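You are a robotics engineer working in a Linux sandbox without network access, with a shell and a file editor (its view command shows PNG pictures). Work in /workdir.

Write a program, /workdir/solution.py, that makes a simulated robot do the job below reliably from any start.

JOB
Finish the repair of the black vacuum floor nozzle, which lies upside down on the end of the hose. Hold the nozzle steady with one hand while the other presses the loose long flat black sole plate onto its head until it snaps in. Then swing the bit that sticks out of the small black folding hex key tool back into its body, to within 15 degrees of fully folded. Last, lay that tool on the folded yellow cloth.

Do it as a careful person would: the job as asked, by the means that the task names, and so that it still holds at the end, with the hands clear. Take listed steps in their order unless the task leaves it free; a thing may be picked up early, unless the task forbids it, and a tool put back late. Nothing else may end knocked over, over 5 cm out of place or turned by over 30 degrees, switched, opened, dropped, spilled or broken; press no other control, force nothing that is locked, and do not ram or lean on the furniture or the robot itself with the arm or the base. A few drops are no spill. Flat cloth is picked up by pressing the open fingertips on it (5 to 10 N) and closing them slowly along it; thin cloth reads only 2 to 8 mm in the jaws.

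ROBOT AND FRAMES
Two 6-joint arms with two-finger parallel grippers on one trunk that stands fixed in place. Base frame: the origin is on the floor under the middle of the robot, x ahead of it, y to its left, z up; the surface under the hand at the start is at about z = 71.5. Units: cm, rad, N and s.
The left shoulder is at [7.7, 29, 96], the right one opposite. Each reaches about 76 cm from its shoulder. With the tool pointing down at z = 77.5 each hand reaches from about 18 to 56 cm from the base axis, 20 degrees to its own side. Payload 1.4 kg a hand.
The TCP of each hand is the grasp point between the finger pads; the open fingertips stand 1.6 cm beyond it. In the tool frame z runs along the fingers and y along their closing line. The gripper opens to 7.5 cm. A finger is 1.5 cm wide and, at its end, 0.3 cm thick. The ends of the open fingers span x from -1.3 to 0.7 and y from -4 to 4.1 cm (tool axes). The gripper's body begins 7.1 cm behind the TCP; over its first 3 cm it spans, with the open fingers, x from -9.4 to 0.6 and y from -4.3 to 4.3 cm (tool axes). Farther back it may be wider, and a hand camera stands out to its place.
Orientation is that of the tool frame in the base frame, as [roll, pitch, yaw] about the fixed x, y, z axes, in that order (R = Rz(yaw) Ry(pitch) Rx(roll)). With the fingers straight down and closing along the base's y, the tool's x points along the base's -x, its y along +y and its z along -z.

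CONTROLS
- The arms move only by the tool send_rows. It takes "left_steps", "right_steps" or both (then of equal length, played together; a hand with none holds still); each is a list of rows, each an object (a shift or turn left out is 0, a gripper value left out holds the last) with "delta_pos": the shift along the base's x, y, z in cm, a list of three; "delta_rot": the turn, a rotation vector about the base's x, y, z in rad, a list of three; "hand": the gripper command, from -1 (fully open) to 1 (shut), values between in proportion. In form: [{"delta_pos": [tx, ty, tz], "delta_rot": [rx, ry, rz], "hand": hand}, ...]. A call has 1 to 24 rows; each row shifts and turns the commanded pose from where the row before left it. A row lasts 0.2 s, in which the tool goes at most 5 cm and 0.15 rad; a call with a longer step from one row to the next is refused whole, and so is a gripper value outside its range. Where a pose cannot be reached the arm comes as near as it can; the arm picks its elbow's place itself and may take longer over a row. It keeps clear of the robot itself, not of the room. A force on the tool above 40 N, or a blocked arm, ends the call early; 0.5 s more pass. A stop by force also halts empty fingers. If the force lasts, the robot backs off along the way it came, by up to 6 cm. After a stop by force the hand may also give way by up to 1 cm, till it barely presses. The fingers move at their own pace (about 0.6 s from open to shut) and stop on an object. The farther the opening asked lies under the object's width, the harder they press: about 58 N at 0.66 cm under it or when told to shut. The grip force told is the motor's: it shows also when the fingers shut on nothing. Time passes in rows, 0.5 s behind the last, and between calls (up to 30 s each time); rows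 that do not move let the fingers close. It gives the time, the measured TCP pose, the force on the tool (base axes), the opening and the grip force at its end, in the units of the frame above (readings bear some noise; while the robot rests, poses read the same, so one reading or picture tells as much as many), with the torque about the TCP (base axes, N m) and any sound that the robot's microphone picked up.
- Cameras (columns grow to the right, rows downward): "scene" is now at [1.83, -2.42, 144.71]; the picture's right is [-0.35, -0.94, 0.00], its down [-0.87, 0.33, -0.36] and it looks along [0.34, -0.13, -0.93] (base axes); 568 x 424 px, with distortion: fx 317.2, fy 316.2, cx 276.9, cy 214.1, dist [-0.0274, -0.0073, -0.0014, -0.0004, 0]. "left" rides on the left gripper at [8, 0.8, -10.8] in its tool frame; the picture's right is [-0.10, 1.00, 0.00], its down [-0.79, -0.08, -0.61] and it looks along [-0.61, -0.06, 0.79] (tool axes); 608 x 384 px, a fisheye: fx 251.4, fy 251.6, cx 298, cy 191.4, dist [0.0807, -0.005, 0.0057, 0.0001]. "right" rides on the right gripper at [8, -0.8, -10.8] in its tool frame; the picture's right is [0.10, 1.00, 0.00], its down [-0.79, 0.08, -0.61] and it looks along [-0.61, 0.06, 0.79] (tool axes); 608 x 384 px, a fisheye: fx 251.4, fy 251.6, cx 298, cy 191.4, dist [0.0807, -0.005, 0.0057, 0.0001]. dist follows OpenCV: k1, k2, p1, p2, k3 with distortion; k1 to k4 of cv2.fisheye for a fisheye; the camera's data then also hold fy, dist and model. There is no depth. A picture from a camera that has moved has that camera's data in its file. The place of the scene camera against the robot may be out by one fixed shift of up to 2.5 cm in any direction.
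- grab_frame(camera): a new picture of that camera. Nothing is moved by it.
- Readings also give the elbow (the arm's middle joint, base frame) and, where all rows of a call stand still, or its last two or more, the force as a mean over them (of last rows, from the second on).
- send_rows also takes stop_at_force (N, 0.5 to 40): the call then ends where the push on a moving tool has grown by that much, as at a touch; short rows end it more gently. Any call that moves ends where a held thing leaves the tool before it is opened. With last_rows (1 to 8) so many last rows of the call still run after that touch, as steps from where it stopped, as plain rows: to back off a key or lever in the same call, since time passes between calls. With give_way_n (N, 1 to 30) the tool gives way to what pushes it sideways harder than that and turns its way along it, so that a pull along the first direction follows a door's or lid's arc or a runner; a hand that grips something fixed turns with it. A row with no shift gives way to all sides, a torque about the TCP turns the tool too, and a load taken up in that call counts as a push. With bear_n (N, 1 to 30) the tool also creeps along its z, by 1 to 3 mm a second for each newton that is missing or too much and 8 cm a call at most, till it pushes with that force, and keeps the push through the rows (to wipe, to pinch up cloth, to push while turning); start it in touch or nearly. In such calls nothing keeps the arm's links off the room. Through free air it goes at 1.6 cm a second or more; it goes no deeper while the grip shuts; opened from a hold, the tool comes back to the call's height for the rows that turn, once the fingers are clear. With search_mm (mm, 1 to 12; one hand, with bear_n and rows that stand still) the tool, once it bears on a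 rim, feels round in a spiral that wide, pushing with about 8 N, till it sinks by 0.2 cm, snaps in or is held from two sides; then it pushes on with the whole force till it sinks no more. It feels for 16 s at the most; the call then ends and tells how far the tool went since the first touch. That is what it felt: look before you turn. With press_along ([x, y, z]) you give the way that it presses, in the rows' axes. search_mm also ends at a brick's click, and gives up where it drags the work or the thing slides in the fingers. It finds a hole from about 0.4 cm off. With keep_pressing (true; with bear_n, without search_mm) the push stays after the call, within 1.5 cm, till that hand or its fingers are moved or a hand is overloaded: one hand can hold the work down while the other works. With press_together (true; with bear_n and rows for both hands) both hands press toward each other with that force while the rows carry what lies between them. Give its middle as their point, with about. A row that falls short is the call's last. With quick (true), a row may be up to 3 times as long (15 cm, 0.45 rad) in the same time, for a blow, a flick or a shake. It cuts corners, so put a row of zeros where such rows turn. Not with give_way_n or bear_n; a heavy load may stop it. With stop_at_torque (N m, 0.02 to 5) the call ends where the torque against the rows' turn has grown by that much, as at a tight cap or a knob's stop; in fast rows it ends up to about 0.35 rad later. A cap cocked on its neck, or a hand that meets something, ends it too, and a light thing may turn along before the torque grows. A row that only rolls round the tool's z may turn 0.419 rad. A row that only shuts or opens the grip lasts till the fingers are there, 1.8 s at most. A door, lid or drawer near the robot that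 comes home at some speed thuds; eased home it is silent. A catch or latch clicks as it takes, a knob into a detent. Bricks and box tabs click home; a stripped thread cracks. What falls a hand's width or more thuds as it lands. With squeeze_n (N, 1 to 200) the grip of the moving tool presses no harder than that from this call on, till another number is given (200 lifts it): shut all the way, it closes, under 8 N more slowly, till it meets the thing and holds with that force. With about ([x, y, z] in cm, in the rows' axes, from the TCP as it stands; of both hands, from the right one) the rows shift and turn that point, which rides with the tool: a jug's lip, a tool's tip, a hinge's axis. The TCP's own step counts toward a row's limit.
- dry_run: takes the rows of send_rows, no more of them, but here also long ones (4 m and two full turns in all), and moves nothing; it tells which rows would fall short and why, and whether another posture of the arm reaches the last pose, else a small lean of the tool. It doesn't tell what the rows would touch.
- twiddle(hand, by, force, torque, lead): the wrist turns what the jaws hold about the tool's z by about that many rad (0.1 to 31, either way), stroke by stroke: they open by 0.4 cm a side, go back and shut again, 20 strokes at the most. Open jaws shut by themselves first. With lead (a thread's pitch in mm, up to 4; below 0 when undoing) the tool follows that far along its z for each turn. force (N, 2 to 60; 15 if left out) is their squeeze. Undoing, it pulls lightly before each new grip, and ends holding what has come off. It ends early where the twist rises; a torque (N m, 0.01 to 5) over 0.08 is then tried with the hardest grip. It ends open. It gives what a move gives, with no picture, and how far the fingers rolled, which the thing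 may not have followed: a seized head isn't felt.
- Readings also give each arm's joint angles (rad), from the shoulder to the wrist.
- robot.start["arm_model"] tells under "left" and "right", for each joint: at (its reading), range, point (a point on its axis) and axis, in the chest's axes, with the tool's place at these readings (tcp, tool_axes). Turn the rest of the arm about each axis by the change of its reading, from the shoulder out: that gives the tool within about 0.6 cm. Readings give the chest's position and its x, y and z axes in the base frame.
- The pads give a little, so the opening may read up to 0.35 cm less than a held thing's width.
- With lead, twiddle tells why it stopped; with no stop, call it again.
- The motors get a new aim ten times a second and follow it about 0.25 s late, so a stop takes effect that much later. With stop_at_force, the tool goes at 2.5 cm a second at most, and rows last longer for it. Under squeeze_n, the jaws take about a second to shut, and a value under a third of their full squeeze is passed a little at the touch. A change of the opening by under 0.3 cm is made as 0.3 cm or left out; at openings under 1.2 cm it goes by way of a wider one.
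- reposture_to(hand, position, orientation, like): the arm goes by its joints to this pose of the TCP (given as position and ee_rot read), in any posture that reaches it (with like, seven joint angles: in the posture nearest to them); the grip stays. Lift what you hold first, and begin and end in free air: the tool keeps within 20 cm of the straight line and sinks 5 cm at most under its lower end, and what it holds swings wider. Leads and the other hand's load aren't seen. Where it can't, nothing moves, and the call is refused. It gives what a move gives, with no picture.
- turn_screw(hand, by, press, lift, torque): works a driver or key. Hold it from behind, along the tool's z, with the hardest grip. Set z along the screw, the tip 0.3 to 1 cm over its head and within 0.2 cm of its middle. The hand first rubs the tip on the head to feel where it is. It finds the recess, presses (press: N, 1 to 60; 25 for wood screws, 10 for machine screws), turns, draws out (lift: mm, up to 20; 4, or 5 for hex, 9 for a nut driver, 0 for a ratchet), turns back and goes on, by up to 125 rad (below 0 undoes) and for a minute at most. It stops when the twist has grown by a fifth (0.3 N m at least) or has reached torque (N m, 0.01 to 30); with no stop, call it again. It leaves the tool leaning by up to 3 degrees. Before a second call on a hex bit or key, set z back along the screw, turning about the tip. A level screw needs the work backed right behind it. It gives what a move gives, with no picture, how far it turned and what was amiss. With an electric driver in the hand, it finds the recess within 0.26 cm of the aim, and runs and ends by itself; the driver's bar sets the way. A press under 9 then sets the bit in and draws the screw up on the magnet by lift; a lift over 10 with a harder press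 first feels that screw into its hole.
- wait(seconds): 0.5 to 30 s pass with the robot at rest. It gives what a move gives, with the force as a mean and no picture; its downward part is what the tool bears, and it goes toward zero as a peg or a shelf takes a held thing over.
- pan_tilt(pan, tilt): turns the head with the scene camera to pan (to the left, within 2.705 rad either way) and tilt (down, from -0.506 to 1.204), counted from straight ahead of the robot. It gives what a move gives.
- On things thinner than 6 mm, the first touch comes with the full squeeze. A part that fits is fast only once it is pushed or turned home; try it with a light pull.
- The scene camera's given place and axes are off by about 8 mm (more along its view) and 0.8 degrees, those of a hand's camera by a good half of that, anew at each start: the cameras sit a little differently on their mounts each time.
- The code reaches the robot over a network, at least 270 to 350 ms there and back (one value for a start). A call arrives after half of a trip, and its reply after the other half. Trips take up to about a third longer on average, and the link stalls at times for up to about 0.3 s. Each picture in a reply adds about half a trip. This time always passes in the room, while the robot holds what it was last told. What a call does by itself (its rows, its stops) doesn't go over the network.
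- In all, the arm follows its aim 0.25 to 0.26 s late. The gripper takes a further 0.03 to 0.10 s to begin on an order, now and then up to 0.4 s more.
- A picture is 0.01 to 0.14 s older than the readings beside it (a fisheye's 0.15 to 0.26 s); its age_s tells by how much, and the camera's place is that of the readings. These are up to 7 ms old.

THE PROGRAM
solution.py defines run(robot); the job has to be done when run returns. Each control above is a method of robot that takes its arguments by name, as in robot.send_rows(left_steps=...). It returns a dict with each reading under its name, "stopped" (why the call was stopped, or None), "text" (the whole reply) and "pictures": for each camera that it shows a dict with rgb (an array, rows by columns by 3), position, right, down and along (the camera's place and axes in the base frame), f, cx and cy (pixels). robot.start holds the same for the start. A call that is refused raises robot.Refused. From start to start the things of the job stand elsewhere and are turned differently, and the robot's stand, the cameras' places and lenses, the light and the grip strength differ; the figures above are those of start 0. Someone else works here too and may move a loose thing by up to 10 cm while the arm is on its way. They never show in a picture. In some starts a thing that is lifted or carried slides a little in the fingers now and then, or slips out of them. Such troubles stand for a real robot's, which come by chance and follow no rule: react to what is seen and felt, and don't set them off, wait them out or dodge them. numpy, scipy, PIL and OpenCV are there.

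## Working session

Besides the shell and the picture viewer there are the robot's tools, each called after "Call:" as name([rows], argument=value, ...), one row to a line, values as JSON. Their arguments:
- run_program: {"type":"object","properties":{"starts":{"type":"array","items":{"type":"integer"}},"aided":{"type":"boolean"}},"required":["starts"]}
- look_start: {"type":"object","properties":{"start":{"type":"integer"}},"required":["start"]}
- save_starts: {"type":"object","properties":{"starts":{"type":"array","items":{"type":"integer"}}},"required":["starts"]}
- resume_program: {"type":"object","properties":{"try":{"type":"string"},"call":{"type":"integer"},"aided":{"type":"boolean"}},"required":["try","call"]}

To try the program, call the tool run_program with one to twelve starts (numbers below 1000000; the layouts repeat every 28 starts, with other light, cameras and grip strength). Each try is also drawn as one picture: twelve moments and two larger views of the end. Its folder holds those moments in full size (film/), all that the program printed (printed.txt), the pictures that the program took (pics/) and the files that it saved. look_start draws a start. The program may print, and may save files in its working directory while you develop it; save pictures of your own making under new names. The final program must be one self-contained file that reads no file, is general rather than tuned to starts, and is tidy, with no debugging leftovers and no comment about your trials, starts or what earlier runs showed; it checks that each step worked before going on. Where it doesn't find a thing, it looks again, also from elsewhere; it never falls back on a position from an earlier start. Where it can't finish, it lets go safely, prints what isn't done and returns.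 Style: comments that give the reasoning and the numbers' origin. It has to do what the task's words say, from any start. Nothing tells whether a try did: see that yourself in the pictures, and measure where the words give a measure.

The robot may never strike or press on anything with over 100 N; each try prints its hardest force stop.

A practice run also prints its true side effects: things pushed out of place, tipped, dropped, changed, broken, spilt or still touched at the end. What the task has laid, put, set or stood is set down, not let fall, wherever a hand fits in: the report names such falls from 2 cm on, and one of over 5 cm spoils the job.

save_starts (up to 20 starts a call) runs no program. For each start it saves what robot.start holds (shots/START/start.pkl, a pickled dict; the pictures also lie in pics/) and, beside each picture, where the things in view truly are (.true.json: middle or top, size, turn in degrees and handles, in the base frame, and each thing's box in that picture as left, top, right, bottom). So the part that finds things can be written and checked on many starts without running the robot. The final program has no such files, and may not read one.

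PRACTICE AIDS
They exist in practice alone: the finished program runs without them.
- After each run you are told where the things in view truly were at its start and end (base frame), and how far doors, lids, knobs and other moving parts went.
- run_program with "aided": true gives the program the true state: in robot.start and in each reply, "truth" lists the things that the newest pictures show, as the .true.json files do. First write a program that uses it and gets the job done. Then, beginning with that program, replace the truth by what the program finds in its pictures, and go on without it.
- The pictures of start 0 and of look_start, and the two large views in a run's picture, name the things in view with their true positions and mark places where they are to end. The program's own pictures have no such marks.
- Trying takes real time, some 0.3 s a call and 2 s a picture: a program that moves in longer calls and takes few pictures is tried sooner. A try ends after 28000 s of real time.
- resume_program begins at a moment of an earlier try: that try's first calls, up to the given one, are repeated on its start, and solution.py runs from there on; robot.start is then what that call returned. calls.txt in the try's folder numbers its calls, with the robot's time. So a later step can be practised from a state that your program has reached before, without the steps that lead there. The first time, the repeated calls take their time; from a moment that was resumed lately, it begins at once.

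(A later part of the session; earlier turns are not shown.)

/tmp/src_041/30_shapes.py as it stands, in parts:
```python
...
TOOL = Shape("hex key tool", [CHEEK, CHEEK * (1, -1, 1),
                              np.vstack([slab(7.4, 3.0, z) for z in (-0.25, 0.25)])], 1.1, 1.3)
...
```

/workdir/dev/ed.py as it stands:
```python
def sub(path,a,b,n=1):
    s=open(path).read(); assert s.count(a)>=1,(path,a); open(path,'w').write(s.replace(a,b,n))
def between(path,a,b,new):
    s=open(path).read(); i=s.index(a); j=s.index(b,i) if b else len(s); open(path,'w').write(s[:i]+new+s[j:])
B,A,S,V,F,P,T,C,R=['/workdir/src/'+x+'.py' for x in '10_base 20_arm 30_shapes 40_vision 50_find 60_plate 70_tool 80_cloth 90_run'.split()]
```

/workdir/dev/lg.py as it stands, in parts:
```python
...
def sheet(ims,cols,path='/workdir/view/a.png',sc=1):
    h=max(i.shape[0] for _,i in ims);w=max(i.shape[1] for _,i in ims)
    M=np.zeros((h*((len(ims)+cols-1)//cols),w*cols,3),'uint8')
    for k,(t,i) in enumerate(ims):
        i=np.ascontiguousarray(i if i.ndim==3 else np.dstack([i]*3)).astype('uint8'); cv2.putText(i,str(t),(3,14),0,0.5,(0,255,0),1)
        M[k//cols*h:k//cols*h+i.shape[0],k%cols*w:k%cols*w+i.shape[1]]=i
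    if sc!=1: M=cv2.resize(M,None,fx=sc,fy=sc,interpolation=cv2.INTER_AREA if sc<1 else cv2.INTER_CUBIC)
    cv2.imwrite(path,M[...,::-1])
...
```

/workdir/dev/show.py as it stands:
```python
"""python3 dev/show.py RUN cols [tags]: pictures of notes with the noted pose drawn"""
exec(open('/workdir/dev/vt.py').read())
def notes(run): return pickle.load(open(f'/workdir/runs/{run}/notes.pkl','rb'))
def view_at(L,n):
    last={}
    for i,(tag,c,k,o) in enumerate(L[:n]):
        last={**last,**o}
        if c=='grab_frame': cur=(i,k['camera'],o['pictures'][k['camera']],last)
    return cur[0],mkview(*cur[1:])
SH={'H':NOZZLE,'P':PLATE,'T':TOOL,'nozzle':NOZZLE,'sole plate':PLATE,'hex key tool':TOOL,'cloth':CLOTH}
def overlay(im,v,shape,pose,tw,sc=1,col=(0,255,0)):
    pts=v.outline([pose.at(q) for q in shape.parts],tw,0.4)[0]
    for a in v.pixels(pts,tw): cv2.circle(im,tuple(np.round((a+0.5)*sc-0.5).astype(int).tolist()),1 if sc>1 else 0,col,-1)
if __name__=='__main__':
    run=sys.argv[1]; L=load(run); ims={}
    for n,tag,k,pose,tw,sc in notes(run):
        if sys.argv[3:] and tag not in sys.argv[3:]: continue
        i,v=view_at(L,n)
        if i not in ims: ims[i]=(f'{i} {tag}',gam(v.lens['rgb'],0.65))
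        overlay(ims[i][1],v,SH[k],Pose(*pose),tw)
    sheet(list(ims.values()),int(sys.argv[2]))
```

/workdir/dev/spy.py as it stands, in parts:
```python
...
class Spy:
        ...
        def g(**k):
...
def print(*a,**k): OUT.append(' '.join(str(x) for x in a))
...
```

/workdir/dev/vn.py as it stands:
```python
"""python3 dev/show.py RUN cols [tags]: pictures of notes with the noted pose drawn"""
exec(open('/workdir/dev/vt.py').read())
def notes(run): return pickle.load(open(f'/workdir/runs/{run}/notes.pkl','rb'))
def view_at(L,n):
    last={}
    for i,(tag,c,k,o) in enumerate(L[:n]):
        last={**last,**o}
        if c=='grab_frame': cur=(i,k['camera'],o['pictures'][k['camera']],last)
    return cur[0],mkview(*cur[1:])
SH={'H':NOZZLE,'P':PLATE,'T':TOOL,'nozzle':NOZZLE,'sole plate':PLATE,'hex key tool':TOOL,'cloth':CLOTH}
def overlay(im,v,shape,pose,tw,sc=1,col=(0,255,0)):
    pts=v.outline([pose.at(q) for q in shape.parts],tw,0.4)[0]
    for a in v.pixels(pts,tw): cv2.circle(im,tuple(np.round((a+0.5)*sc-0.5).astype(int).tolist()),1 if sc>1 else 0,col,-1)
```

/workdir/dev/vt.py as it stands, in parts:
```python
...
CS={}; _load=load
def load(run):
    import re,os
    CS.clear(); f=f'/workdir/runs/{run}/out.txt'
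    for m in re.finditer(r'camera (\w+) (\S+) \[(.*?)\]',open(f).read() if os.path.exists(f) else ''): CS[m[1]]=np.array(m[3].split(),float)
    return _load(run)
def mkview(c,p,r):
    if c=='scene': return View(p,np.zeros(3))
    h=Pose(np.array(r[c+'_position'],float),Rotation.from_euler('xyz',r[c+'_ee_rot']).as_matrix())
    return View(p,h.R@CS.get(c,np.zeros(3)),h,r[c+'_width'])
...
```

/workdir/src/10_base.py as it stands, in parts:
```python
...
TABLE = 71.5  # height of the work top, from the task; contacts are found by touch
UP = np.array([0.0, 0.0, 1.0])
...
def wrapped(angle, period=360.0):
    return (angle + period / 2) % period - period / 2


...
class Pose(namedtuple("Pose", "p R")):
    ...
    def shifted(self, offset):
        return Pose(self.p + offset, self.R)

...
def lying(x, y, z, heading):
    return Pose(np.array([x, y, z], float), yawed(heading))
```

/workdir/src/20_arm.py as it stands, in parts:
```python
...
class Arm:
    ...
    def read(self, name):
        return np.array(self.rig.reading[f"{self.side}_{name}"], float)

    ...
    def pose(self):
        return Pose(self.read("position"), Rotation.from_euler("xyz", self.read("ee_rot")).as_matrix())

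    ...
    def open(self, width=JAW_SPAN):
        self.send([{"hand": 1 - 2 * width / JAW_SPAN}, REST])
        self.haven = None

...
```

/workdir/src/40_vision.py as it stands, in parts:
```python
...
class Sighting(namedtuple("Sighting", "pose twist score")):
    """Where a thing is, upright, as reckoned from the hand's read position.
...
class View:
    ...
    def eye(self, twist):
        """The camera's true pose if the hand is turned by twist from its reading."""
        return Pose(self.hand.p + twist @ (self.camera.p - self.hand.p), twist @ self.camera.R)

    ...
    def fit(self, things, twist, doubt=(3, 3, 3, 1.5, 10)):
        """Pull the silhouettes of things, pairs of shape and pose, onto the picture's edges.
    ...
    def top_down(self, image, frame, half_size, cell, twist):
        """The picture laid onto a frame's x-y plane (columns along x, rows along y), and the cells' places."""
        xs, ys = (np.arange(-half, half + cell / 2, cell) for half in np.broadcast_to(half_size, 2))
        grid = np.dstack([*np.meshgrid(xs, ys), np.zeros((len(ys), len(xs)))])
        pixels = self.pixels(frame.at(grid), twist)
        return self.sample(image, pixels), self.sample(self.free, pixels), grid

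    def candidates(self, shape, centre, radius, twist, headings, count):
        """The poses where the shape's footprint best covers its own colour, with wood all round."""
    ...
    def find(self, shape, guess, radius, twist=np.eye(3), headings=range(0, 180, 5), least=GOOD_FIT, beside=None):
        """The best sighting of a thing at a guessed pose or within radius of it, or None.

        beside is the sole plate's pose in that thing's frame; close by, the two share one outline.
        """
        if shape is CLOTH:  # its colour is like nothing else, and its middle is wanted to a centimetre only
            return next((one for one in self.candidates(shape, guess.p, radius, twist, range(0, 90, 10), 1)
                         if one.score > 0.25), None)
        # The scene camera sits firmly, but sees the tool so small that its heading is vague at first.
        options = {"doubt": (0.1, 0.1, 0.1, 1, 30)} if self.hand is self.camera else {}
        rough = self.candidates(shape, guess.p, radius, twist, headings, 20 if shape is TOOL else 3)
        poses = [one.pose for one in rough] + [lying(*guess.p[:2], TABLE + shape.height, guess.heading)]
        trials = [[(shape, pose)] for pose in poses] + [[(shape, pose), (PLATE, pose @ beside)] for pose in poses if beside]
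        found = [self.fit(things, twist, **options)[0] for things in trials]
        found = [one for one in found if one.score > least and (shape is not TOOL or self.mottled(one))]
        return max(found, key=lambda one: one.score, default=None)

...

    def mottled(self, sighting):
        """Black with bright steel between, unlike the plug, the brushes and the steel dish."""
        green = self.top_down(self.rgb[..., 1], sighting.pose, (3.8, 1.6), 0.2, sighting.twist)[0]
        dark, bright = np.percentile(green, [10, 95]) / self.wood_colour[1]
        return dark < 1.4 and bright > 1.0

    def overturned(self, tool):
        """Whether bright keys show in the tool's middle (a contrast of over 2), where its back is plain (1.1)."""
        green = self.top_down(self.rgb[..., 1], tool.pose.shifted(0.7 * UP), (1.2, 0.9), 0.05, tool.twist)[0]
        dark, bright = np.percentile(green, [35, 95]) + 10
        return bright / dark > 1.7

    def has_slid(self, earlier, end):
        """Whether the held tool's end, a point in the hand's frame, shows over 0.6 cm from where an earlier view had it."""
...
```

```bash
cd /workdir && cat > /tmp/t4.py <<'E'
exec(open('/workdir/dev/vn.py').read())
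D=pickle.load(open('/workdir/dev/toolset.pkl','rb'))
part=int(sys.argv[1]); out=[]
for n,d in enumerate(D):
    if n%2!=part: continue
    CS['right']=d['cs']; v=mkview('right',d['pic'],d['r']); T=d['T']; g=lying(*T['centre'],T['yaw']+90)
    cands=v.candidates(TOOL,g.p,20,np.eye(3),range(0,180,5),20)
    for j,c in enumerate([Sighting(g,np.eye(3),0)]+cands):
        f=v.fit([(TOOL,c.pose)],np.eye(3))[0]
        px,tg,hits,seen=v.last
        if f.score>0.4 or j==0:
            true=np.linalg.norm((f.pose.p-g.p)[:2])<2.5 and abs(wrapped(f.pose.heading-g.heading,180))<10
            rgb,free,_=v.top_down(np.dstack([v.rgb,v.ground]),f.pose.shifted(0.6*UP),(6,4),0.1,f.twist)
            out.append(dict(n=n,j=j,true=true,score=f.score,z=f.pose.p[2],dz=f.pose.p[2]-g.p[2],rgb=rgb,free=free,wood=v.wood_colour,mot=v.mottled(f),seen=seen.mean(),p=f.pose.p,cs=c.score))
pickle.dump(out,open(f'/tmp/fits{part}.pkl','wb'))
E
time (python3 /tmp/t4.py 0 & python3 /tmp/t4.py 1; wait)
cat > /tmp/t5.py <<'E'
exec(open('/workdir/dev/vn.py').read())
D=pickle.load(open('/workdir/dev/toolset.pkl','rb'))
F=sum((pickle.load(open(f'/tmp/fits{k}.pkl','rb')) for k in (0,1)),[])
for n,d in enumerate(D):
    fs=[f for f in F if f['n']==n]
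    own=fs[0]; fromc=[f for f in fs[1:] if f['true'] and f['score']>0.45 and f['mot']]
    bad=[f for f in fs if not f['true'] and f['score']>0.45 and f['mot']]
    if not fromc or bad or own['score']<0.55: print(n,d['run'],d['i'],'tilt',d['T']['tilt'],'own %.2f %s dz %.1f'%(own['score'],own['mot'],own['dz']),'cand',[round(f['score'],2) for f in fromc][:1],'bad',[(round(f['score'],2),round(f['z']-72.6,1),round(f['seen'],1)) for f in bad][:4])
bad=[f for f in F if not f['true'] and f['score']>0.45 and f['mot']]
print(len(bad))
sheet([('%d %.2f'%(f['n'],f['score']),gam(f['rgb'][...,:3]*(0.5+0.5*f['free'][...,None]))) for f in sorted(bad,key=lambda f:-f['score'])[:100]],10)
E
python3 /tmp/t5.py
```

```text
4 035_start12 260 tilt 1 own 0.74 True dz 0.6 cand [np.float64(0.74)] bad [(np.float64(0.51), np.float64(0.1), np.float64(1.0))]
5 035_start17 101 tilt 1 own 0.00 True dz -0.0 cand [] bad [(np.float64(0.84), np.float64(0.0), np.float64(0.6)), (np.float64(0.5), np.float64(-0.2), np.float64(1.0))]
6 035_start17 109 tilt 1 own 0.00 True dz 0.0 cand [] bad [(np.float64(0.5), np.float64(-0.2), np.float64(1.0))]
7 035_start17 117 tilt 1 own 0.00 True dz 0.0 cand [] bad [(np.float64(0.51), np.float64(-0.3), np.float64(1.0))]
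8 035_start17 125 tilt 1 own 0.00 True dz 0.1 cand [] bad [(np.float64(0.94), np.float64(-0.2), np.float64(0.8)), (np.float64(0.5), np.float64(-0.3), np.float64(1.0))]
9 035_start17 133 tilt 1 own 0.00 True dz 0.1 cand [] bad [(np.float64(0.49), np.float64(-0.3), np.float64(1.0))]
10 035_start17 141 tilt 1 own 0.00 True dz 0.1 cand [] bad [(np.float64(0.89), np.float64(0.0), np.float64(0.7)), (np.float64(0.5), np.float64(-0.2), np.float64(1.0))]
11 035_start17 149 tilt 1 own 0.00 True dz 0.0 cand [] bad [(np.float64(0.89), np.float64(0.1), np.float64(0.7)), (np.float64(0.51), np.float64(-0.1), np.float64(1.0))]
12 035_start17 157 tilt 1 own 0.00 True dz -0.0 cand [] bad [(np.float64(0.93), np.float64(-0.1), np.float64(0.7)), (np.float64(0.51), np.float64(-0.1), np.float64(1.0))]
13 035_start17 165 tilt 1 own 0.00 True dz 0.0 cand [] bad [(np.float64(0.88), np.float64(-0.0), np.float64(0.7)), (np.float64(0.51), np.float64(-0.2), np.float64(1.0))]
18 035_start4 205 tilt 1 own 0.79 True dz 0.3 cand [np.float64(0.79)] bad [(np.float64(0.53), np.float64(0.0), np.float64(1.0))]
23 035_start6 210 tilt 1 own 0.77 True dz 0.9 cand [np.float64(0.76)] bad [(np.float64(0.7), np.float64(0.9), np.float64(1.0))]
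27 035_start7 198 tilt 1 own 0.75 True dz 0.9 cand [np.float64(0.75)] bad [(np.float64(0.63), np.float64(0.7), np.float64(1.0))]
33 036_start1010 186 tilt 1 own 0.82 True dz -0.2 cand [np.float64(0.83)] bad [(np.float64(0.54), np.float64(-0.2), np.float64(0.6))]
34 036_start1010 206 tilt 1 own 0.86 True dz -0.1 cand [np.float64(0.85)] bad [(np.float64(0.55), np.float64(-0.1), np.float64(1.0))]
39 036_start1010 338 tilt 1 own 0.73 True dz 0.6 cand [np.float64(0.74)] bad [(np.float64(0.75), np.float64(1.3), np.float64(1.0))]
51 036_start1019 179 tilt 1 own 0.75 True dz 0.6 cand [np.float64(0.75)] bad [(np.float64(0.73), np.float64(0.8), np.float64(1.0))]
56 036_start1020 206 tilt 1 own 0.80 True dz 0.6 cand [np.float64(0.85)] bad [(np.float64(0.73), np.float64(0.3), np.float64(1.0))]
62 036_start17 102 tilt 1 own 0.80 True dz 0.2 cand [np.float64(0.78)] bad [(np.float64(0.65), np.float64(0.0), np.float64(0.4))]
66 036_start17 215 tilt 1 own 0.80 True dz 0.9 cand [np.float64(0.8)] bad [(np.float64(0.72), np.float64(1.2), np.float64(1.0))]
71 040_start13 209 tilt 1 own 0.83 True dz 1.8 cand [np.float64(0.83)] bad [(np.float64(0.71), np.float64(1.6), np.float64(1.0))]
88 040_start2013 356 tilt 1 own 0.77 True dz 1.0 cand [np.float64(0.78)] bad [(np.float64(0.76), np.float64(1.3), np.float64(1.0))]
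92 040_start24 190 tilt 1 own 0.78 True dz 1.7 cand [np.float64(0.78)] bad [(np.float64(0.54), np.float64(1.7), np.float64(1.0))]
97 040_start26 204 tilt 1 own 0.72 True dz 1.1 cand [np.float64(0.72)] bad [(np.float64(0.57), np.float64(1.1), np.float64(1.0))]
98 041_start15 133 tilt 1 own 0.77 True dz -0.3 cand [np.float64(0.77)] bad [(np.float64(0.58), np.float64(0.1), np.float64(0.5))]
101 041_start15 212 tilt 1 own 0.75 True dz 0.6 cand [np.float64(0.77)] bad [(np.float64(0.72), np.float64(0.1), np.float64(1.0))]
106 041_start20 235 tilt 1 own 0.68 True dz 0.3 cand [np.float64(0.68)] bad [(np.float64(0.51), np.float64(0.3), np.float64(1.0))]
111 041_start2013 216 tilt 1 own 0.75 True dz 1.0 cand [np.float64(0.76)] bad [(np.float64(0.76), np.float64(1.2), np.float64(1.0))]
121 041_start3001 203 tilt 1 own 0.72 True dz 1.0 cand [np.float64(0.72)] bad [(np.float64(0.64), np.float64(1.2), np.float64(1.0))]
126 041_start3002 219 tilt 1 own 0.77 True dz 1.1 cand [np.float64(0.78)] bad [(np.float64(0.73), np.float64(0.9), np.float64(1.0))]
134 041_start3004 184 tilt 1 own 0.79 True dz 1.0 cand [np.float64(0.78)] bad [(np.float64(0.71), np.float64(1.4), np.float64(0.5)), (np.float64(0.54), np.float64(0.1), np.float64(0.3))]
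141 049_start9 202 tilt 179 own 0.67 True dz 0.5 cand [np.float64(0.68)] bad [(np.float64(0.72), np.float64(0.3), np.float64(1.0))]
142 049_start9 214 tilt 179 own 0.74 True dz 0.2 cand [np.float64(0.71)] bad [(np.float64(0.69), np.float64(0.3), np.float64(1.0))]
143 049_start9 226 tilt 179 own 0.66 True dz 0.3 cand [np.float64(0.63)] bad [(np.float64(0.69), np.float64(0.4), np.float64(1.0)), (np.float64(0.48), np.float64(0.1), np.float64(0.6))]
163 058_start4001 323 tilt 1 own 0.77 True dz 0.8 cand [np.float64(0.77)] bad [(np.float64(0.74), np.float64(0.2), np.float64(1.0))]
167 058_start4003 353 tilt 1 own 0.79 True dz 1.0 cand [np.float64(0.8)] bad [(np.float64(0.71), np.float64(1.3), np.float64(1.0))]
176 058_start4010 140 tilt 1 own 0.63 True dz 0.2 cand [] bad [(np.float64(0.51), np.float64(-0.5), np.float64(1.0))]
177 058_start4010 154 tilt 1 own 0.60 True dz 0.2 cand [] bad [(np.float64(0.52), np.float64(-0.1), np.float64(1.0))]
178 058_start4010 164 tilt 1 own 0.70 True dz 0.4 cand [] bad [(np.float64(0.63), np.float64(-2.5), np.float64(0.9)), (np.float64(0.78), np.float64(0.9), np.float64(0.8))]
179 058_start4010 167 tilt 1 own 0.72 True dz -0.4 cand [np.float64(0.68)] bad [(np.float64(0.69), np.float64(2.4), np.float64(1.0))]
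180 058_start4010 186 tilt 1 own 0.69 True dz 0.4 cand [] bad [(np.float64(0.65), np.float64(-2.5), np.float64(0.9)), (np.float64(0.8), np.float64(0.8), np.float64(0.8))]
181 058_start4010 189 tilt 1 own 0.69 True dz -0.2 cand [np.float64(0.7)] bad [(np.float64(0.68), np.float64(2.3), np.float64(1.0))]
182 058_start4010 192 tilt 1 own 0.61 True dz 0.5 cand [] bad [(np.float64(0.48), np.float64(-0.6), np.float64(0.9))]
183 058_start4010 195 tilt 1 own 0.26 True dz 0.1 cand [] bad []
184 058_start4010 207 tilt 1 own 0.65 True dz 0.4 cand [] bad [(np.float64(0.55), np.float64(-0.0), np.float64(1.0))]
185 058_start4010 219 tilt 1 own 0.61 True dz 0.3 cand [] bad [(np.float64(0.48), np.float64(-0.2), np.float64(1.0))]
186 058_start4010 229 tilt 1 own 0.70 True dz 0.4 cand [] bad [(np.float64(0.75), np.float64(0.8), np.float64(0.8)), (np.float64(0.5), np.float64(-0.5), np.float64(1.0)), (np.float64(0.57), np.float64(0.1), np.float64(0.5))]
187 058_start4010 232 tilt 1 own 0.00 False dz 0.0 cand [] bad []
188 058_start4010 242 tilt 1 own 0.64 True dz 0.3 cand [] bad []
189 058_start4010 256 tilt 1 own 0.61 True dz 0.2 cand [] bad [(np.float64(0.52), np.float64(-0.2), np.float64(1.0))]
190 058_start4010 270 tilt 1 own 0.68 True dz 0.4 cand [] bad [(np.float64(0.81), np.float64(0.6), np.float64(0.8))]
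198 058_start4013 285 tilt 1 own 0.73 True dz 0.3 cand [np.float64(0.73)] bad [(np.float64(0.73), np.float64(0.5), np.float64(1.0))]
214 058_start4022 224 tilt 1 own 0.77 True dz 1.2 cand [np.float64(0.75)] bad [(np.float64(0.45), np.float64(0.1), np.float64(0.6))]
62
real	0m47.708s
user	1m33.462s
sys	0m0.684s
```

View /workdir/view/a.png

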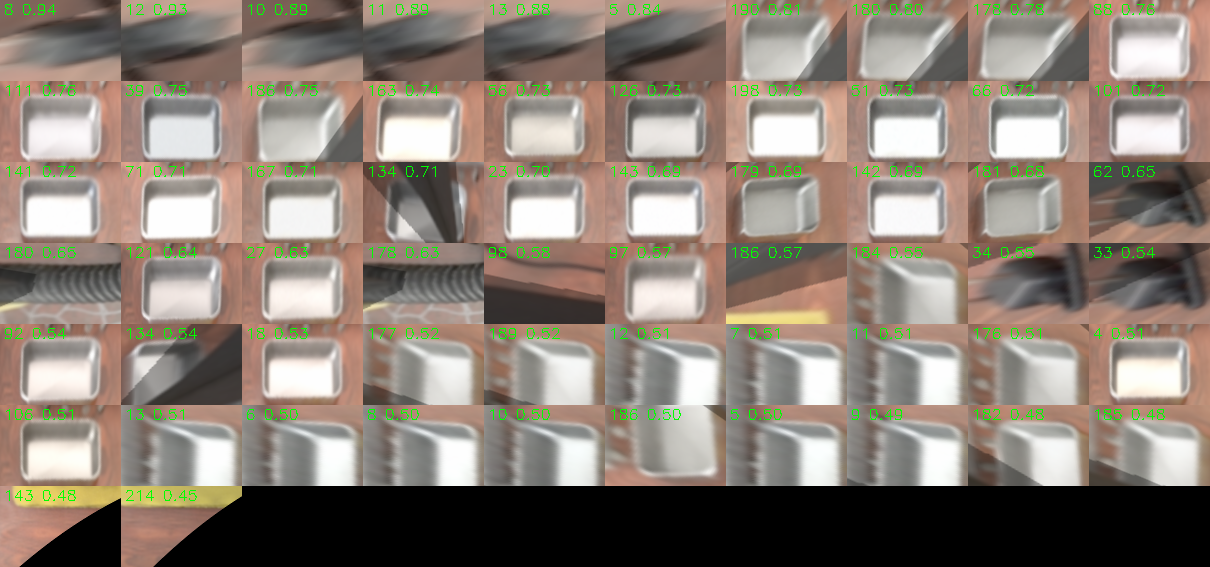

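```bash
cd /workdir && cat > /tmp/t6.py <<'E'
exec(open('/workdir/dev/vn.py').read())
D=pickle.load(open('/workdir/dev/toolset.pkl','rb'))
F=sum((pickle.load(open(f'/tmp/fits{k}.pkl','rb')) for k in (0,1)),[])
good=[f for f in F if f['j']==0 and f['true'] and f['score']>0.5]
bad=[f for f in F if not f['true'] and f['score']>0.45]
def feat(f):
    g=f['rgb'][...,1]; w=f['wood'][1]; ins=g[40-17:40+18,60-38:60+39]
    p=np.percentile(ins,[10,30,50,95])
    hp=np.log(ins+5); hp=np.abs(hp-cv2.GaussianBlur(hp,(0,0),3)).mean()
    return np.r_[p/w,p[3]/p[0],hp,f['seen'],f['free'][40-17:40+18,60-38:60+39].mean()]
G=np.array([feat(f) for f in good]); B=np.array([feat(f) for f in bad])
print(len(G)); print(np.percentile(G,[0,2,10,50,90,98,100],axis=0))
for f,b in sorted(zip(bad,B),key=lambda x:x[1][1]): 
    if b[1]<1.6: print(f['n'],round(f['score'],2),f['mot'],b)
sheet([('%d %.2f'%(f['n'],f['score']),gam(f['rgb'][...,:3]*(0.5+0.5*f['free'][...,None]))) for f in sorted(good,key=lambda f:-feat(f)[1])[:30]+sorted(good,key=lambda f:feat(f)[5])[:20]],10)
E
python3 /tmp/t6.py
```

```text
204
[[ 0.12  0.24  0.47  1.3   2.68  0.14  0.57  0.89]
 [ 0.13  0.28  0.5   1.32  3.01  0.15  1.    1.  ]
 [ 0.3   0.49  0.55  1.51  3.35  0.19  1.    1.  ]
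 [ 0.39  0.57  0.63  1.84  4.69  0.24  1.    1.  ]
 [ 0.54  0.66  0.75  2.16  6.25  0.28  1.    1.  ]
 [ 0.6   0.88  1.12  2.31 11.37  0.31  1.    1.  ]
 [ 0.73  1.15  1.42  2.37 12.85  0.33  1.    1.  ]]
143 0.48 True [0.   0.   0.92 1.2   inf 0.15 0.6  0.66]
48 0.49 False [0.1  0.23 0.4  0.74 7.69 0.16 0.98 1.  ]
146 0.47 False [0.17 0.27 0.39 0.64 3.78 0.1  0.8  1.  ]
36 0.67 False [0.15 0.28 0.47 0.82 5.32 0.11 0.6  0.86]
49 0.52 False [0.14 0.31 0.53 0.68 4.74 0.13 0.54 0.32]
211 0.46 False [0.21 0.33 0.48 0.71 3.32 0.08 1.   1.  ]
213 0.46 False [0.22 0.33 0.49 0.7  3.14 0.06 1.   1.  ]
33 0.54 True [0.17 0.35 0.56 1.24 7.15 0.07 0.65 0.71]
65 0.47 False [0.21 0.35 0.54 0.79 3.85 0.1  1.   1.  ]
35 0.69 False [0.15 0.36 0.58 0.69 4.48 0.1  0.46 0.36]
50 0.6 False [0.13 0.36 0.53 0.7  5.15 0.12 0.48 0.38]
67 0.64 False [0.16 0.37 0.47 0.73 4.54 0.08 0.57 0.78]
34 0.55 True [0.18 0.37 0.66 1.3  7.07 0.06 1.   1.  ]
67 0.56 False [0.18 0.38 0.48 0.73 4.11 0.08 0.57 0.82]
152 0.46 False [0.22 0.38 0.46 0.53 2.45 0.07 1.   1.  ]
196 0.6 False [0.23 0.4  0.48 0.6  2.63 0.06 1.   1.  ]
197 0.49 False [0.21 0.4  0.5  0.57 2.67 0.07 1.   1.  ]
155 0.48 False [0.22 0.4  0.49 0.57 2.55 0.07 1.   1.  ]
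180 0.65 True [0.3  0.41 0.59 1.21 3.98 0.1  0.92 0.9 ]
3 0.55 False [0.21 0.41 0.53 0.6  2.88 0.07 1.   1.  ]
199 0.63 False [0.2  0.41 0.49 0.71 3.59 0.08 0.53 0.59]
149 0.5 False [0.21 0.41 0.49 0.56 2.68 0.08 1.   1.  ]
37 0.75 False [0.15 0.42 0.5  0.62 4.11 0.1  0.79 0.95]
62 0.65 True [0.22 0.42 0.77 1.25 5.83 0.07 0.44 0.34]
149 0.51 False [0.22 0.42 0.49 0.56 2.51 0.08 1.   1.  ]
8 0.5 False [0.32 0.42 0.51 0.84 2.65 0.02 1.   1.  ]
2 0.55 False [0.21 0.42 0.5  0.61 2.87 0.08 1.   1.  ]
10 0.45 False [0.32 0.42 0.53 0.85 2.62 0.02 1.   1.  ]
3 0.52 False [0.24 0.42 0.53 0.6  2.51 0.07 1.   1.  ]
137 0.56 False [0.26 0.42 0.5  0.55 2.08 0.07 0.73 0.96]
1 0.57 False [0.22 0.42 0.51 0.61 2.74 0.08 1.   1.  ]
81 0.67 False [0.23 0.43 0.54 0.6  2.68 0.08 1.   1.  ]
1 0.57 False [0.24 0.43 0.52 0.61 2.51 0.08 1.   1.  ]
157 0.63 False [0.25 0.44 0.51 0.59 2.34 0.08 0.91 1.  ]
81 0.66 False [0.25 0.44 0.54 0.6  2.45 0.08 1.   1.  ]
178 0.63 True [0.31 0.44 0.61 1.21 3.91 0.1  0.89 0.83]
80 0.6 False [0.26 0.44 0.53 0.61 2.29 0.07 1.   1.  ]
38 0.54 False [0.18 0.45 0.55 0.66 3.67 0.1  1.   1.  ]
157 0.58 False [0.28 0.45 0.51 0.59 2.14 0.08 0.93 1.  ]
80 0.59 False [0.28 0.45 0.53 0.61 2.16 0.07 1.   1.  ]
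113 0.47 False [0.27 0.46 0.69 1.   3.75 0.05 0.97 1.  ]
59 0.6 False [0.24 0.46 0.5  0.69 2.87 0.07 0.48 0.42]
40 0.5 False [0.26 0.47 0.64 0.92 3.53 0.05 1.   1.  ]
11 0.89 True [0.3  0.49 0.65 1.13 3.77 0.05 0.69 0.84]
60 0.64 False [0.24 0.5  0.53 0.69 2.86 0.07 0.45 0.24]
6 0.49 False [0.37 0.52 0.65 0.83 2.25 0.02 1.   1.  ]
5 0.84 True [0.29 0.52 0.69 1.16 3.94 0.05 0.6  0.64]
10 0.89 True [0.28 0.52 0.74 1.14 4.07 0.05 0.73 0.88]
7 0.84 False [0.31 0.53 0.71 1.13 3.61 0.05 0.69 0.82]
13 0.5 False [0.39 0.53 0.65 0.85 2.16 0.02 1.   1.  ]
5 0.66 False [0.43 0.54 0.63 0.86 2.   0.02 1.   1.  ]
12 0.93 True [0.3  0.54 0.73 1.17 3.89 0.05 0.69 0.81]
9 0.58 False [0.31 0.54 0.72 1.15 3.78 0.04 1.   1.  ]
6 0.92 False [0.31 0.54 0.73 1.14 3.68 0.04 0.67 0.78]
13 0.88 True [0.35 0.55 0.76 1.17 3.37 0.05 0.7  0.84]
12 0.57 False [0.35 0.56 0.7  0.9  2.59 0.03 0.88 0.99]
8 0.94 True [0.32 0.56 0.78 1.15 3.61 0.05 0.76 0.93]
8 0.53 False [0.41 0.57 0.69 0.86 2.09 0.02 1.   1.  ]
10 0.53 False [0.42 0.58 0.7  0.84 1.98 0.02 0.84 0.97]
11 0.5 False [0.44 0.59 0.72 0.84 1.93 0.02 0.85 0.98]
5 0.54 False [0.39 0.61 0.7  0.86 2.2  0.02 1.   1.  ]
134 0.71 True [0.51 0.61 0.98 2.97 5.77 0.1  0.49 0.1 ]
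7 0.54 False [0.46 0.63 0.73 0.84 1.82 0.02 1.   1.  ]
9 0.5 False [0.41 0.63 0.73 0.88 2.12 0.02 1.   1.  ]
7 0.46 False [0.6  0.68 0.74 0.84 1.39 0.02 1.   1.  ]
134 0.54 True [0.52 0.69 1.09 3.08 5.87 0.05 0.33 0.15]
214 0.45 True [0.   0.8  1.01 1.28  inf 0.13 0.62 0.73]
98 0.58 True [0.5  0.93 1.11 1.21 2.44 0.05 0.51 0.55]
186 0.57 True [0.99 1.09 1.12 1.33 1.34 0.01 0.45 0.25]
182 0.48 True [0.93 1.12 1.42 2.53 2.71 0.04 0.86 0.98]
12 0.51 True [0.99 1.14 1.37 3.34 3.38 0.06 1.   1.  ]
13 0.51 True [0.96 1.16 1.38 3.39 3.54 0.06 1.   1.  ]
8 0.5 True [0.97 1.16 1.35 3.38 3.49 0.06 1.   1.  ]
11 0.51 True [0.97 1.16 1.39 3.42 3.53 0.06 1.   1.  ]
10 0.5 True [0.99 1.16 1.35 3.59 3.64 0.06 1.   1.  ]
7 0.51 True [0.98 1.17 1.38 3.31 3.38 0.06 1.   1.  ]
9 0.49 True [1.01 1.18 1.43 3.47 3.44 0.06 1.   1.  ]
5 0.5 True [0.98 1.2  1.4  3.6  3.69 0.06 1.   1.  ]
186 0.5 True [1.03 1.21 1.62 2.19 2.12 0.02 1.   1.  ]
6 0.5 True [1.02 1.21 1.39 3.49 3.43 0.06 1.   1.  ]
178 0.78 True [1.04 1.24 1.69 2.45 2.36 0.03 0.76 0.92]
180 0.8 True [1.04 1.26 1.72 2.48 2.39 0.03 0.76 0.92]
190 0.81 True [1.01 1.27 1.72 2.5  2.48 0.03 0.8  0.96]
176 0.51 True [1.04 1.28 1.7  2.98 2.87 0.04 1.   1.  ]
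184 0.55 True [1.04 1.29 1.69 2.97 2.86 0.04 1.   1.  ]
126 0.73 True [0.92 1.29 2.32 3.68 4.01 0.08 1.   1.  ]
181 0.68 True [0.88 1.3  1.5  1.91 2.16 0.04 1.   1.  ]
186 0.75 True [1.05 1.31 1.71 2.47 2.36 0.03 0.84 0.97]
121 0.64 True [0.98 1.31 1.89 2.79 2.86 0.06 1.   1.  ]
179 0.69 True [0.87 1.32 1.53 1.93 2.21 0.04 1.   1.  ]
111 0.76 True [1.   1.33 1.93 2.64 2.66 0.05 1.   1.  ]
51 0.73 True [1.12 1.33 2.49 3.79 3.4  0.08 1.   1.  ]
106 0.51 True [0.99 1.33 2.23 3.28 3.3  0.07 1.   1.  ]
177 0.52 True [1.14 1.34 1.61 3.14 2.75 0.04 1.   1.  ]
167 0.71 True [1.   1.34 2.55 3.21 3.2  0.08 1.   1.  ]
198 0.73 True [1.05 1.34 2.5  2.86 2.72 0.07 1.   1.  ]
88 0.76 True [1.01 1.35 1.88 2.65 2.63 0.05 1.   1.  ]
185 0.48 True [1.16 1.35 1.7  3.17 2.73 0.04 0.98 1.  ]
66 0.72 True [1.12 1.35 2.33 3.39 3.01 0.08 1.   1.  ]
188 0.74 False [1.08 1.35 1.84 2.73 2.54 0.04 1.   1.  ]
23 0.7 True [1.07 1.36 2.42 3.26 3.03 0.07 1.   1.  ]
39 0.75 True [1.15 1.37 2.63 3.44 3.   0.08 1.   1.  ]
97 0.57 True [1.03 1.38 2.08 3.02 2.94 0.05 1.   1.  ]
71 0.71 True [1.04 1.38 2.47 2.84 2.74 0.07 1.   1.  ]
189 0.52 True [1.17 1.38 1.65 3.17 2.7  0.04 1.   1.  ]
141 0.72 True [0.97 1.39 2.44 2.96 3.05 0.07 1.   1.  ]
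163 0.74 True [1.06 1.39 2.32 3.03 2.87 0.05 1.   1.  ]
101 0.72 True [0.93 1.4  2.42 3.41 3.66 0.07 1.   1.  ]
142 0.69 True [1.03 1.42 2.48 2.98 2.91 0.08 1.   1.  ]
56 0.73 True [1.07 1.43 1.97 2.65 2.48 0.05 1.   1.  ]
27 0.63 True [1.04 1.43 2.18 3.07 2.94 0.06 1.   1.  ]
174 0.57 False [1.11 1.43 2.21 3.1  2.78 0.06 1.   1.  ]
204 0.69 False [1.09 1.44 2.29 3.06 2.81 0.07 1.   1.  ]
61 0.52 False [1.09 1.44 2.22 3.2  2.94 0.06 1.   1.  ]
92 0.54 True [1.06 1.44 2.21 3.14 2.98 0.06 1.   1.  ]
4 0.51 True [1.07 1.45 2.48 3.15 2.94 0.07 1.   1.  ]
43 0.72 False [1.12 1.47 2.15 3.06 2.73 0.06 1.   1.  ]
18 0.53 True [1.05 1.47 2.35 3.05 2.9  0.06 1.   1.  ]
143 0.69 True [0.98 1.47 2.53 2.99 3.05 0.07 1.   1.  ]
78 0.71 False [1.14 1.49 2.23 2.82 2.47 0.06 1.   1.  ]
117 0.75 False [1.09 1.51 2.23 2.85 2.61 0.05 1.   1.  ]
83 0.73 False [1.11 1.56 2.43 3.16 2.85 0.06 1.   1.  ]
130 0.71 False [1.07 1.57 2.51 3.56 3.34 0.07 1.   1.  ]
47 0.73 False [1.11 1.58 2.73 3.77 3.38 0.07 1.   1.  ]
214 0.72 False [1.19 1.58 2.21 3.22 2.71 0.06 1.   1.  ]/tmp/t6.py:10: RuntimeWarning: divide by zero encountered in scalar divide
  return np.r_[p/w,p[3]/p[0],hp,f['seen'],f['free'][40-17:40+18,60-38:60+39].mean()]
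```

View /workdir/view/a.png

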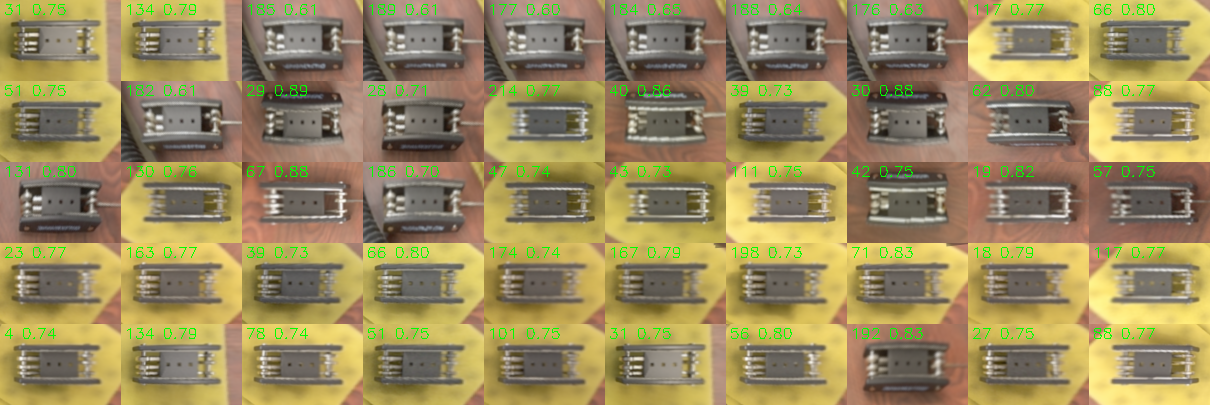

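```bash
cd /workdir && python3 - <<'E'
exec(open('dev/ed.py').read())
between(V,'    def mottled','    def overturned','''    def mottled(self, sighting):
        """Black with bright steel between, unlike the plug, the brushes, the hose and the steel dish.

        Within 28 cm the single keys show too: the fine detail is then over 0.14, on those others 0.1 at most.
        """
        green = self.top_down(self.rgb[..., 1], sighting.pose, (3.8, 1.6), 0.1, sighting.twist)[0]
        dark, bright = np.percentile(green, [10, 95]) / self.wood_colour[1]
        shade = np.log(green + 5)
        detail = np.abs(shade - cv2.GaussianBlur(shade, (0, 0), 3)).mean()
        self.detail = detail  #D
        return dark < 1.4 and bright > 1.0 and (detail > 0.115 or np.linalg.norm(sighting.pose.p - self.camera.p) > 28)

''')
sub(V,'''        poses = [one.pose for one in rough] + [lying(*guess.p[:2], TABLE + shape.height, guess.heading)]
''','''        poses = [lying(*guess.p[:2], TABLE + shape.height, guess.heading)] + [one.pose for one in rough]
        if shape is TOOL:  # seen from its side it is too plump for the footprint to tell its heading
            poses += [pose @ lying(0, 0, 0, spin) for pose in poses[:4] for spin in range(30, 180, 30)]
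''',1)
E
cat > /tmp/t4.py <<'E'
exec(open('/workdir/dev/vn.py').read())
D=pickle.load(open('/workdir/dev/toolset.pkl','rb'))
part=int(sys.argv[1]); rng=np.random.default_rng(part); det=[]
for n,d in enumerate(D):
    if n%2!=part: continue
    CS['right']=d['cs']; v=mkview('right',d['pic'],d['r']); T=d['T']; g=lying(*T['centre'],T['yaw']+90)
    f=v.find(TOOL,lying(*(g.p+rng.normal(0,3,3)),rng.uniform(0,180)),16)
    ok=f and np.linalg.norm((f.pose.p-g.p)[:2])<2.5 and abs(wrapped(f.pose.heading-g.heading,180))<10
    if ok: v.mottled(f); det.append(v.detail)
    else: print(n,d['run'],d['i'],'none' if not f else (f.score,f.pose.p,f.pose.heading,g.p,g.heading,np.linalg.norm(f.pose.p-v.camera.p)))
print(np.sort(det)[:8])
E
time (python3 /tmp/t4.py 0 & python3 /tmp/t4.py 1; wait)
```

```text
5 035_start17 101 (np.float64(0.7608695652173914), array([ 77.3 , -27.66,  72.72]), np.float64(103.3573939023674), array([ 55.8, -21. ,  72.6]), np.float64(157.0), np.float64(64.44732599164836))
7 035_start17 117 none
9 035_start17 133 none
11 035_start17 149 (np.float64(0.8076923076923077), array([ 77.48, -27.75,  72.71]), np.float64(103.06951663645536), array([ 55.8, -21. ,  72.6]), np.float64(157.0), np.float64(64.67542173112103))
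13 035_start17 165 (np.float64(0.584070796460177), array([ 54.65, -45.9 ,  72.03]), np.float64(46.906520235961985), array([ 55.8, -21. ,  72.6]), np.float64(157.0), np.float64(47.910147264955214))
141 049_start9 202 (np.float64(0.725), array([ 43.34, -40.31,  72.95]), np.float64(-129.18942896435698), array([ 38.6, -25.1,  74.6]), np.float64(-167.0), np.float64(28.010351543896387))
183 058_start4010 195 none
187 058_start4010 232 none
[0.13 0.14 0.15 0.15 0.15 0.15 0.16 0.16]
6 035_start17 109 (np.float64(0.4626865671641791), array([ 56.19, -45.73,  72.14]), np.float64(121.3121232918275), array([ 55.8, -21. ,  72.6]), np.float64(157.0), np.float64(49.09117463037074))
8 035_start17 125 none
10 035_start17 141 none
12 035_start17 157 (np.float64(0.9263157894736842), array([ 79.36, -30.47,  72.6 ]), np.float64(6.3161381031161), array([ 55.8, -21. ,  72.6]), np.float64(157.0), np.float64(66.67382176176767))
178 058_start4010 164 (np.float64(0.8333333333333334), array([ 47.8 , -45.57,  73.06]), np.float64(58.24528680738023), array([ 34.7, -40.8,  72.6]), np.float64(72.0), np.float64(31.967739150566608))
180 058_start4010 186 (np.float64(0.8433734939759037), array([ 47.97, -45.65,  72.95]), np.float64(58.14354242236056), array([ 34.7, -40.8,  72.6]), np.float64(72.0), np.float64(32.15523110715374))
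182 058_start4010 192 (np.float64(0.7945205479452054), array([ 49.78, -45.72,  72.74]), np.float64(-131.26444139854675), array([ 34.7, -40.8,  72.6]), np.float64(72.0), np.float64(32.115197767223655))
186 058_start4010 229 (np.float64(0.71875), array([ 40.42, -53.59,  70.35]), np.float64(148.1545602417938), array([ 34.7, -40.8,  72.6]), np.float64(72.0), np.float64(30.667019302127734))
[0.14 0.15 0.15 0.15 0.16 0.16 0.16 0.17]
real	1m19.688s
user	2m35.749s
sys	0m0.285s
```

```bash
cd /workdir && python3 - <<'E'
exec(open('dev/ed.py').read())
sub(V,"def mottled(self, sighting):","def mottled(self, sighting, close):",1)
sub(V,"Within 28 cm the single keys show too:","From close by the single keys show too:",1)
sub(V,"(detail > 0.115 or np.linalg.norm(sighting.pose.p - self.camera.p) > 28)","(detail > 0.115 or not close)",1)
sub(V,'''        found = [one for one in found if one.score > least and (shape is not TOOL or self.mottled(one))]
''','''        close = np.linalg.norm(guess.p - self.camera.p) < 28  # a hand's look from 10 cm up, not a survey
        found = [one for one in found if one.score > least and (shape is not TOOL or self.mottled(one, close))]
''',1)
E
sed -i 's/v.mottled(f);/v.mottled(f,True);/' /tmp/t4.py
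time (python3 /tmp/t4.py 0 & python3 /tmp/t4.py 1; wait); grep -n "marks\|touch\|grip\|snap\|over\|pre \|bare\|!!\|neck\|slid\|scene" runs/058_start4003/out.txt | head -50
```

```text
5 035_start17 101 (np.float64(0.7608695652173914), array([ 77.3 , -27.66,  72.72]), np.float64(103.3573939023674), array([ 55.8, -21. ,  72.6]), np.float64(157.0), np.float64(64.44732599164836))
7 035_start17 117 none
9 035_start17 133 none
11 035_start17 149 (np.float64(0.8076923076923077), array([ 77.48, -27.75,  72.71]), np.float64(103.06951663645536), array([ 55.8, -21. ,  72.6]), np.float64(157.0), np.float64(64.67542173112103))
13 035_start17 165 (np.float64(0.584070796460177), array([ 54.65, -45.9 ,  72.03]), np.float64(46.906520235961985), array([ 55.8, -21. ,  72.6]), np.float64(157.0), np.float64(47.910147264955214))
183 058_start4010 195 none
187 058_start4010 232 none
[0.13 0.14 0.15 0.15 0.15 0.15 0.16 0.16]
6 035_start17 109 (np.float64(0.4626865671641791), array([ 56.19, -45.73,  72.14]), np.float64(121.3121232918275), array([ 55.8, -21. ,  72.6]), np.float64(157.0), np.float64(49.09117463037074))
8 035_start17 125 none
10 035_start17 141 none
12 035_start17 157 (np.float64(0.9263157894736842), array([ 79.36, -30.47,  72.6 ]), np.float64(6.3161381031161), array([ 55.8, -21. ,  72.6]), np.float64(157.0), np.float64(66.67382176176767))
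[0.14 0.15 0.15 0.15 0.16 0.16 0.16 0.17]
3:22 scene nozzle 0.95 [53.06  7.4  73.08] -55.9 tw [ 0. -0. -0.] err [-1.1  -0.03 -1.02] 0.1
4:24 scene sole plate 0.85 [62.6  15.34 70.45] 124.9 tw [-0.  0.  0.] err [-0.59 -0.08 -1.05] 0.9
5:29 neck nozzle 0.62 [53.82  8.27 74.24] -53.6 tw [-2.   0.2  0.2] err [-1.4   1.09  0.14] 2.4
6:37 over sole plate 0.86 [63.43 14.87 70.95] -56.5 tw [ 3.7 -2.2 -0.1] err [ 0.26  0.34 -0.55] -0.5
7:37 over nozzle 0.78 [53.71  6.68 73.55] -56.6 tw [ 3.7 -2.2 -0.1] err [-0.06  0.05 -0.55] -0.6
8:grip [-6.   0.   1.6] [  0. -28.   0.]
9:40 bare nozzle 0.77 [53.71  6.64 73.64] -56.8 tw [ 2.6 -2.9 -0.1] err [-0.03  0.03 -0.46] -0.8
10:40 bare sole plate 0.78 [63.12 14.88 71.04] -56.3 tw [ 2.5 -2.9 -0.1] err [ 0.09  0.09 -0.46] -0.3
11:42 pre sole plate 0.85 [63.23 14.97 70.87] -56.4 tw [ 2.8 -1.8 -0.1] err [ 0.07  0.24 -0.63] -0.4
12:touch [-6.38 -0.25  1.89] [-6.   0.   1.6] [-1.5  0.5  3.9]
17:   marks [0.3 1. ] 0.9 [-11.4  -0.3] 0.84
20:touch [-6.11 -0.14  2.11] [-6.   0.   1.6] [0.7 0.2 5.4]
21:snapping the sole plate in: the jaws read 3.0 cm on the sole plate
22:97 scene nozzle 0.87 [54.66  8.3  73.19] -56.4 tw [ 0. -0.  0.] err [-0.79  1.69 -0.91] -0.5
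23:118 neck nozzle 0.53 [53.6   8.64 74.29] -52.3 tw [-2.1  1.   1.7] err [-1.66  1.    0.19] 3.7
26:   marks [0.1  1.25] 0.9 [-11.45  -0.25] 0.9
29:touch [-6.24 -0.08  2.16] [-6.   0.   1.6] [-2.7  0.4  7.6]
30:snapping the sole plate in: the jaws read 3.0 cm on the sole plate
31:155 scene nozzle 0.89 [54.17  8.75 73.79] -57.7 tw [ 0. -0. -0.] err [-1.58  1.33 -0.41] -0.4
32:176 neck nozzle 0.57 [53.84  8.55 74.53] -54.5 tw [-2.4  0.9  1.4] err [-1.59  0.95  0.33] 2.8
35:   marks [0.15 1.45] 0.91 [-11.3  -0. ] 0.9
38:touch [-6.14 -0.21  1.97] [-6.   0.   1.6] [ 0.1 -1.5  5.7]
42:   marks [-0.1   1.25] 0.91 [-11.65  -0.25] 0.86
44:   touch at [-15.13  -9.74   0.4 ]
46:238 !! ['press_plate', 'fit_plate'] snap None
47:   bear [-0.63  0.31 -0.71] [-1.77 -0.62  1.55] [-1.2  0.8 27.6] snap
50:   marks [-0.2   1.25] 0.91 [-11.7   -0.25] 0.83
52:258 scene hex key tool 0.89 [ 55.17 -10.38  72.31] 40.0 tw [-0. -0.  0.] err [ 1.13  1.04 -0.29] -1.0
71:317 scene cloth 0.86 [ 39.  -22.5  73.5] 40.0 tw [0. 0. 0.] err [-0.64 -1.48  0.  ] -5.0
72:319 scene hex key tool 0.94 [47.67 -8.59 72.35] 114.4 tw [-0.  0.  0.] err [-1.44  0.72 -0.25] 0.4
83:Done: the sole plate is snapped in, and the folded tool lies on the cloth.
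real	1m21.569s
user	2m39.325s
sys	0m0.330s
```

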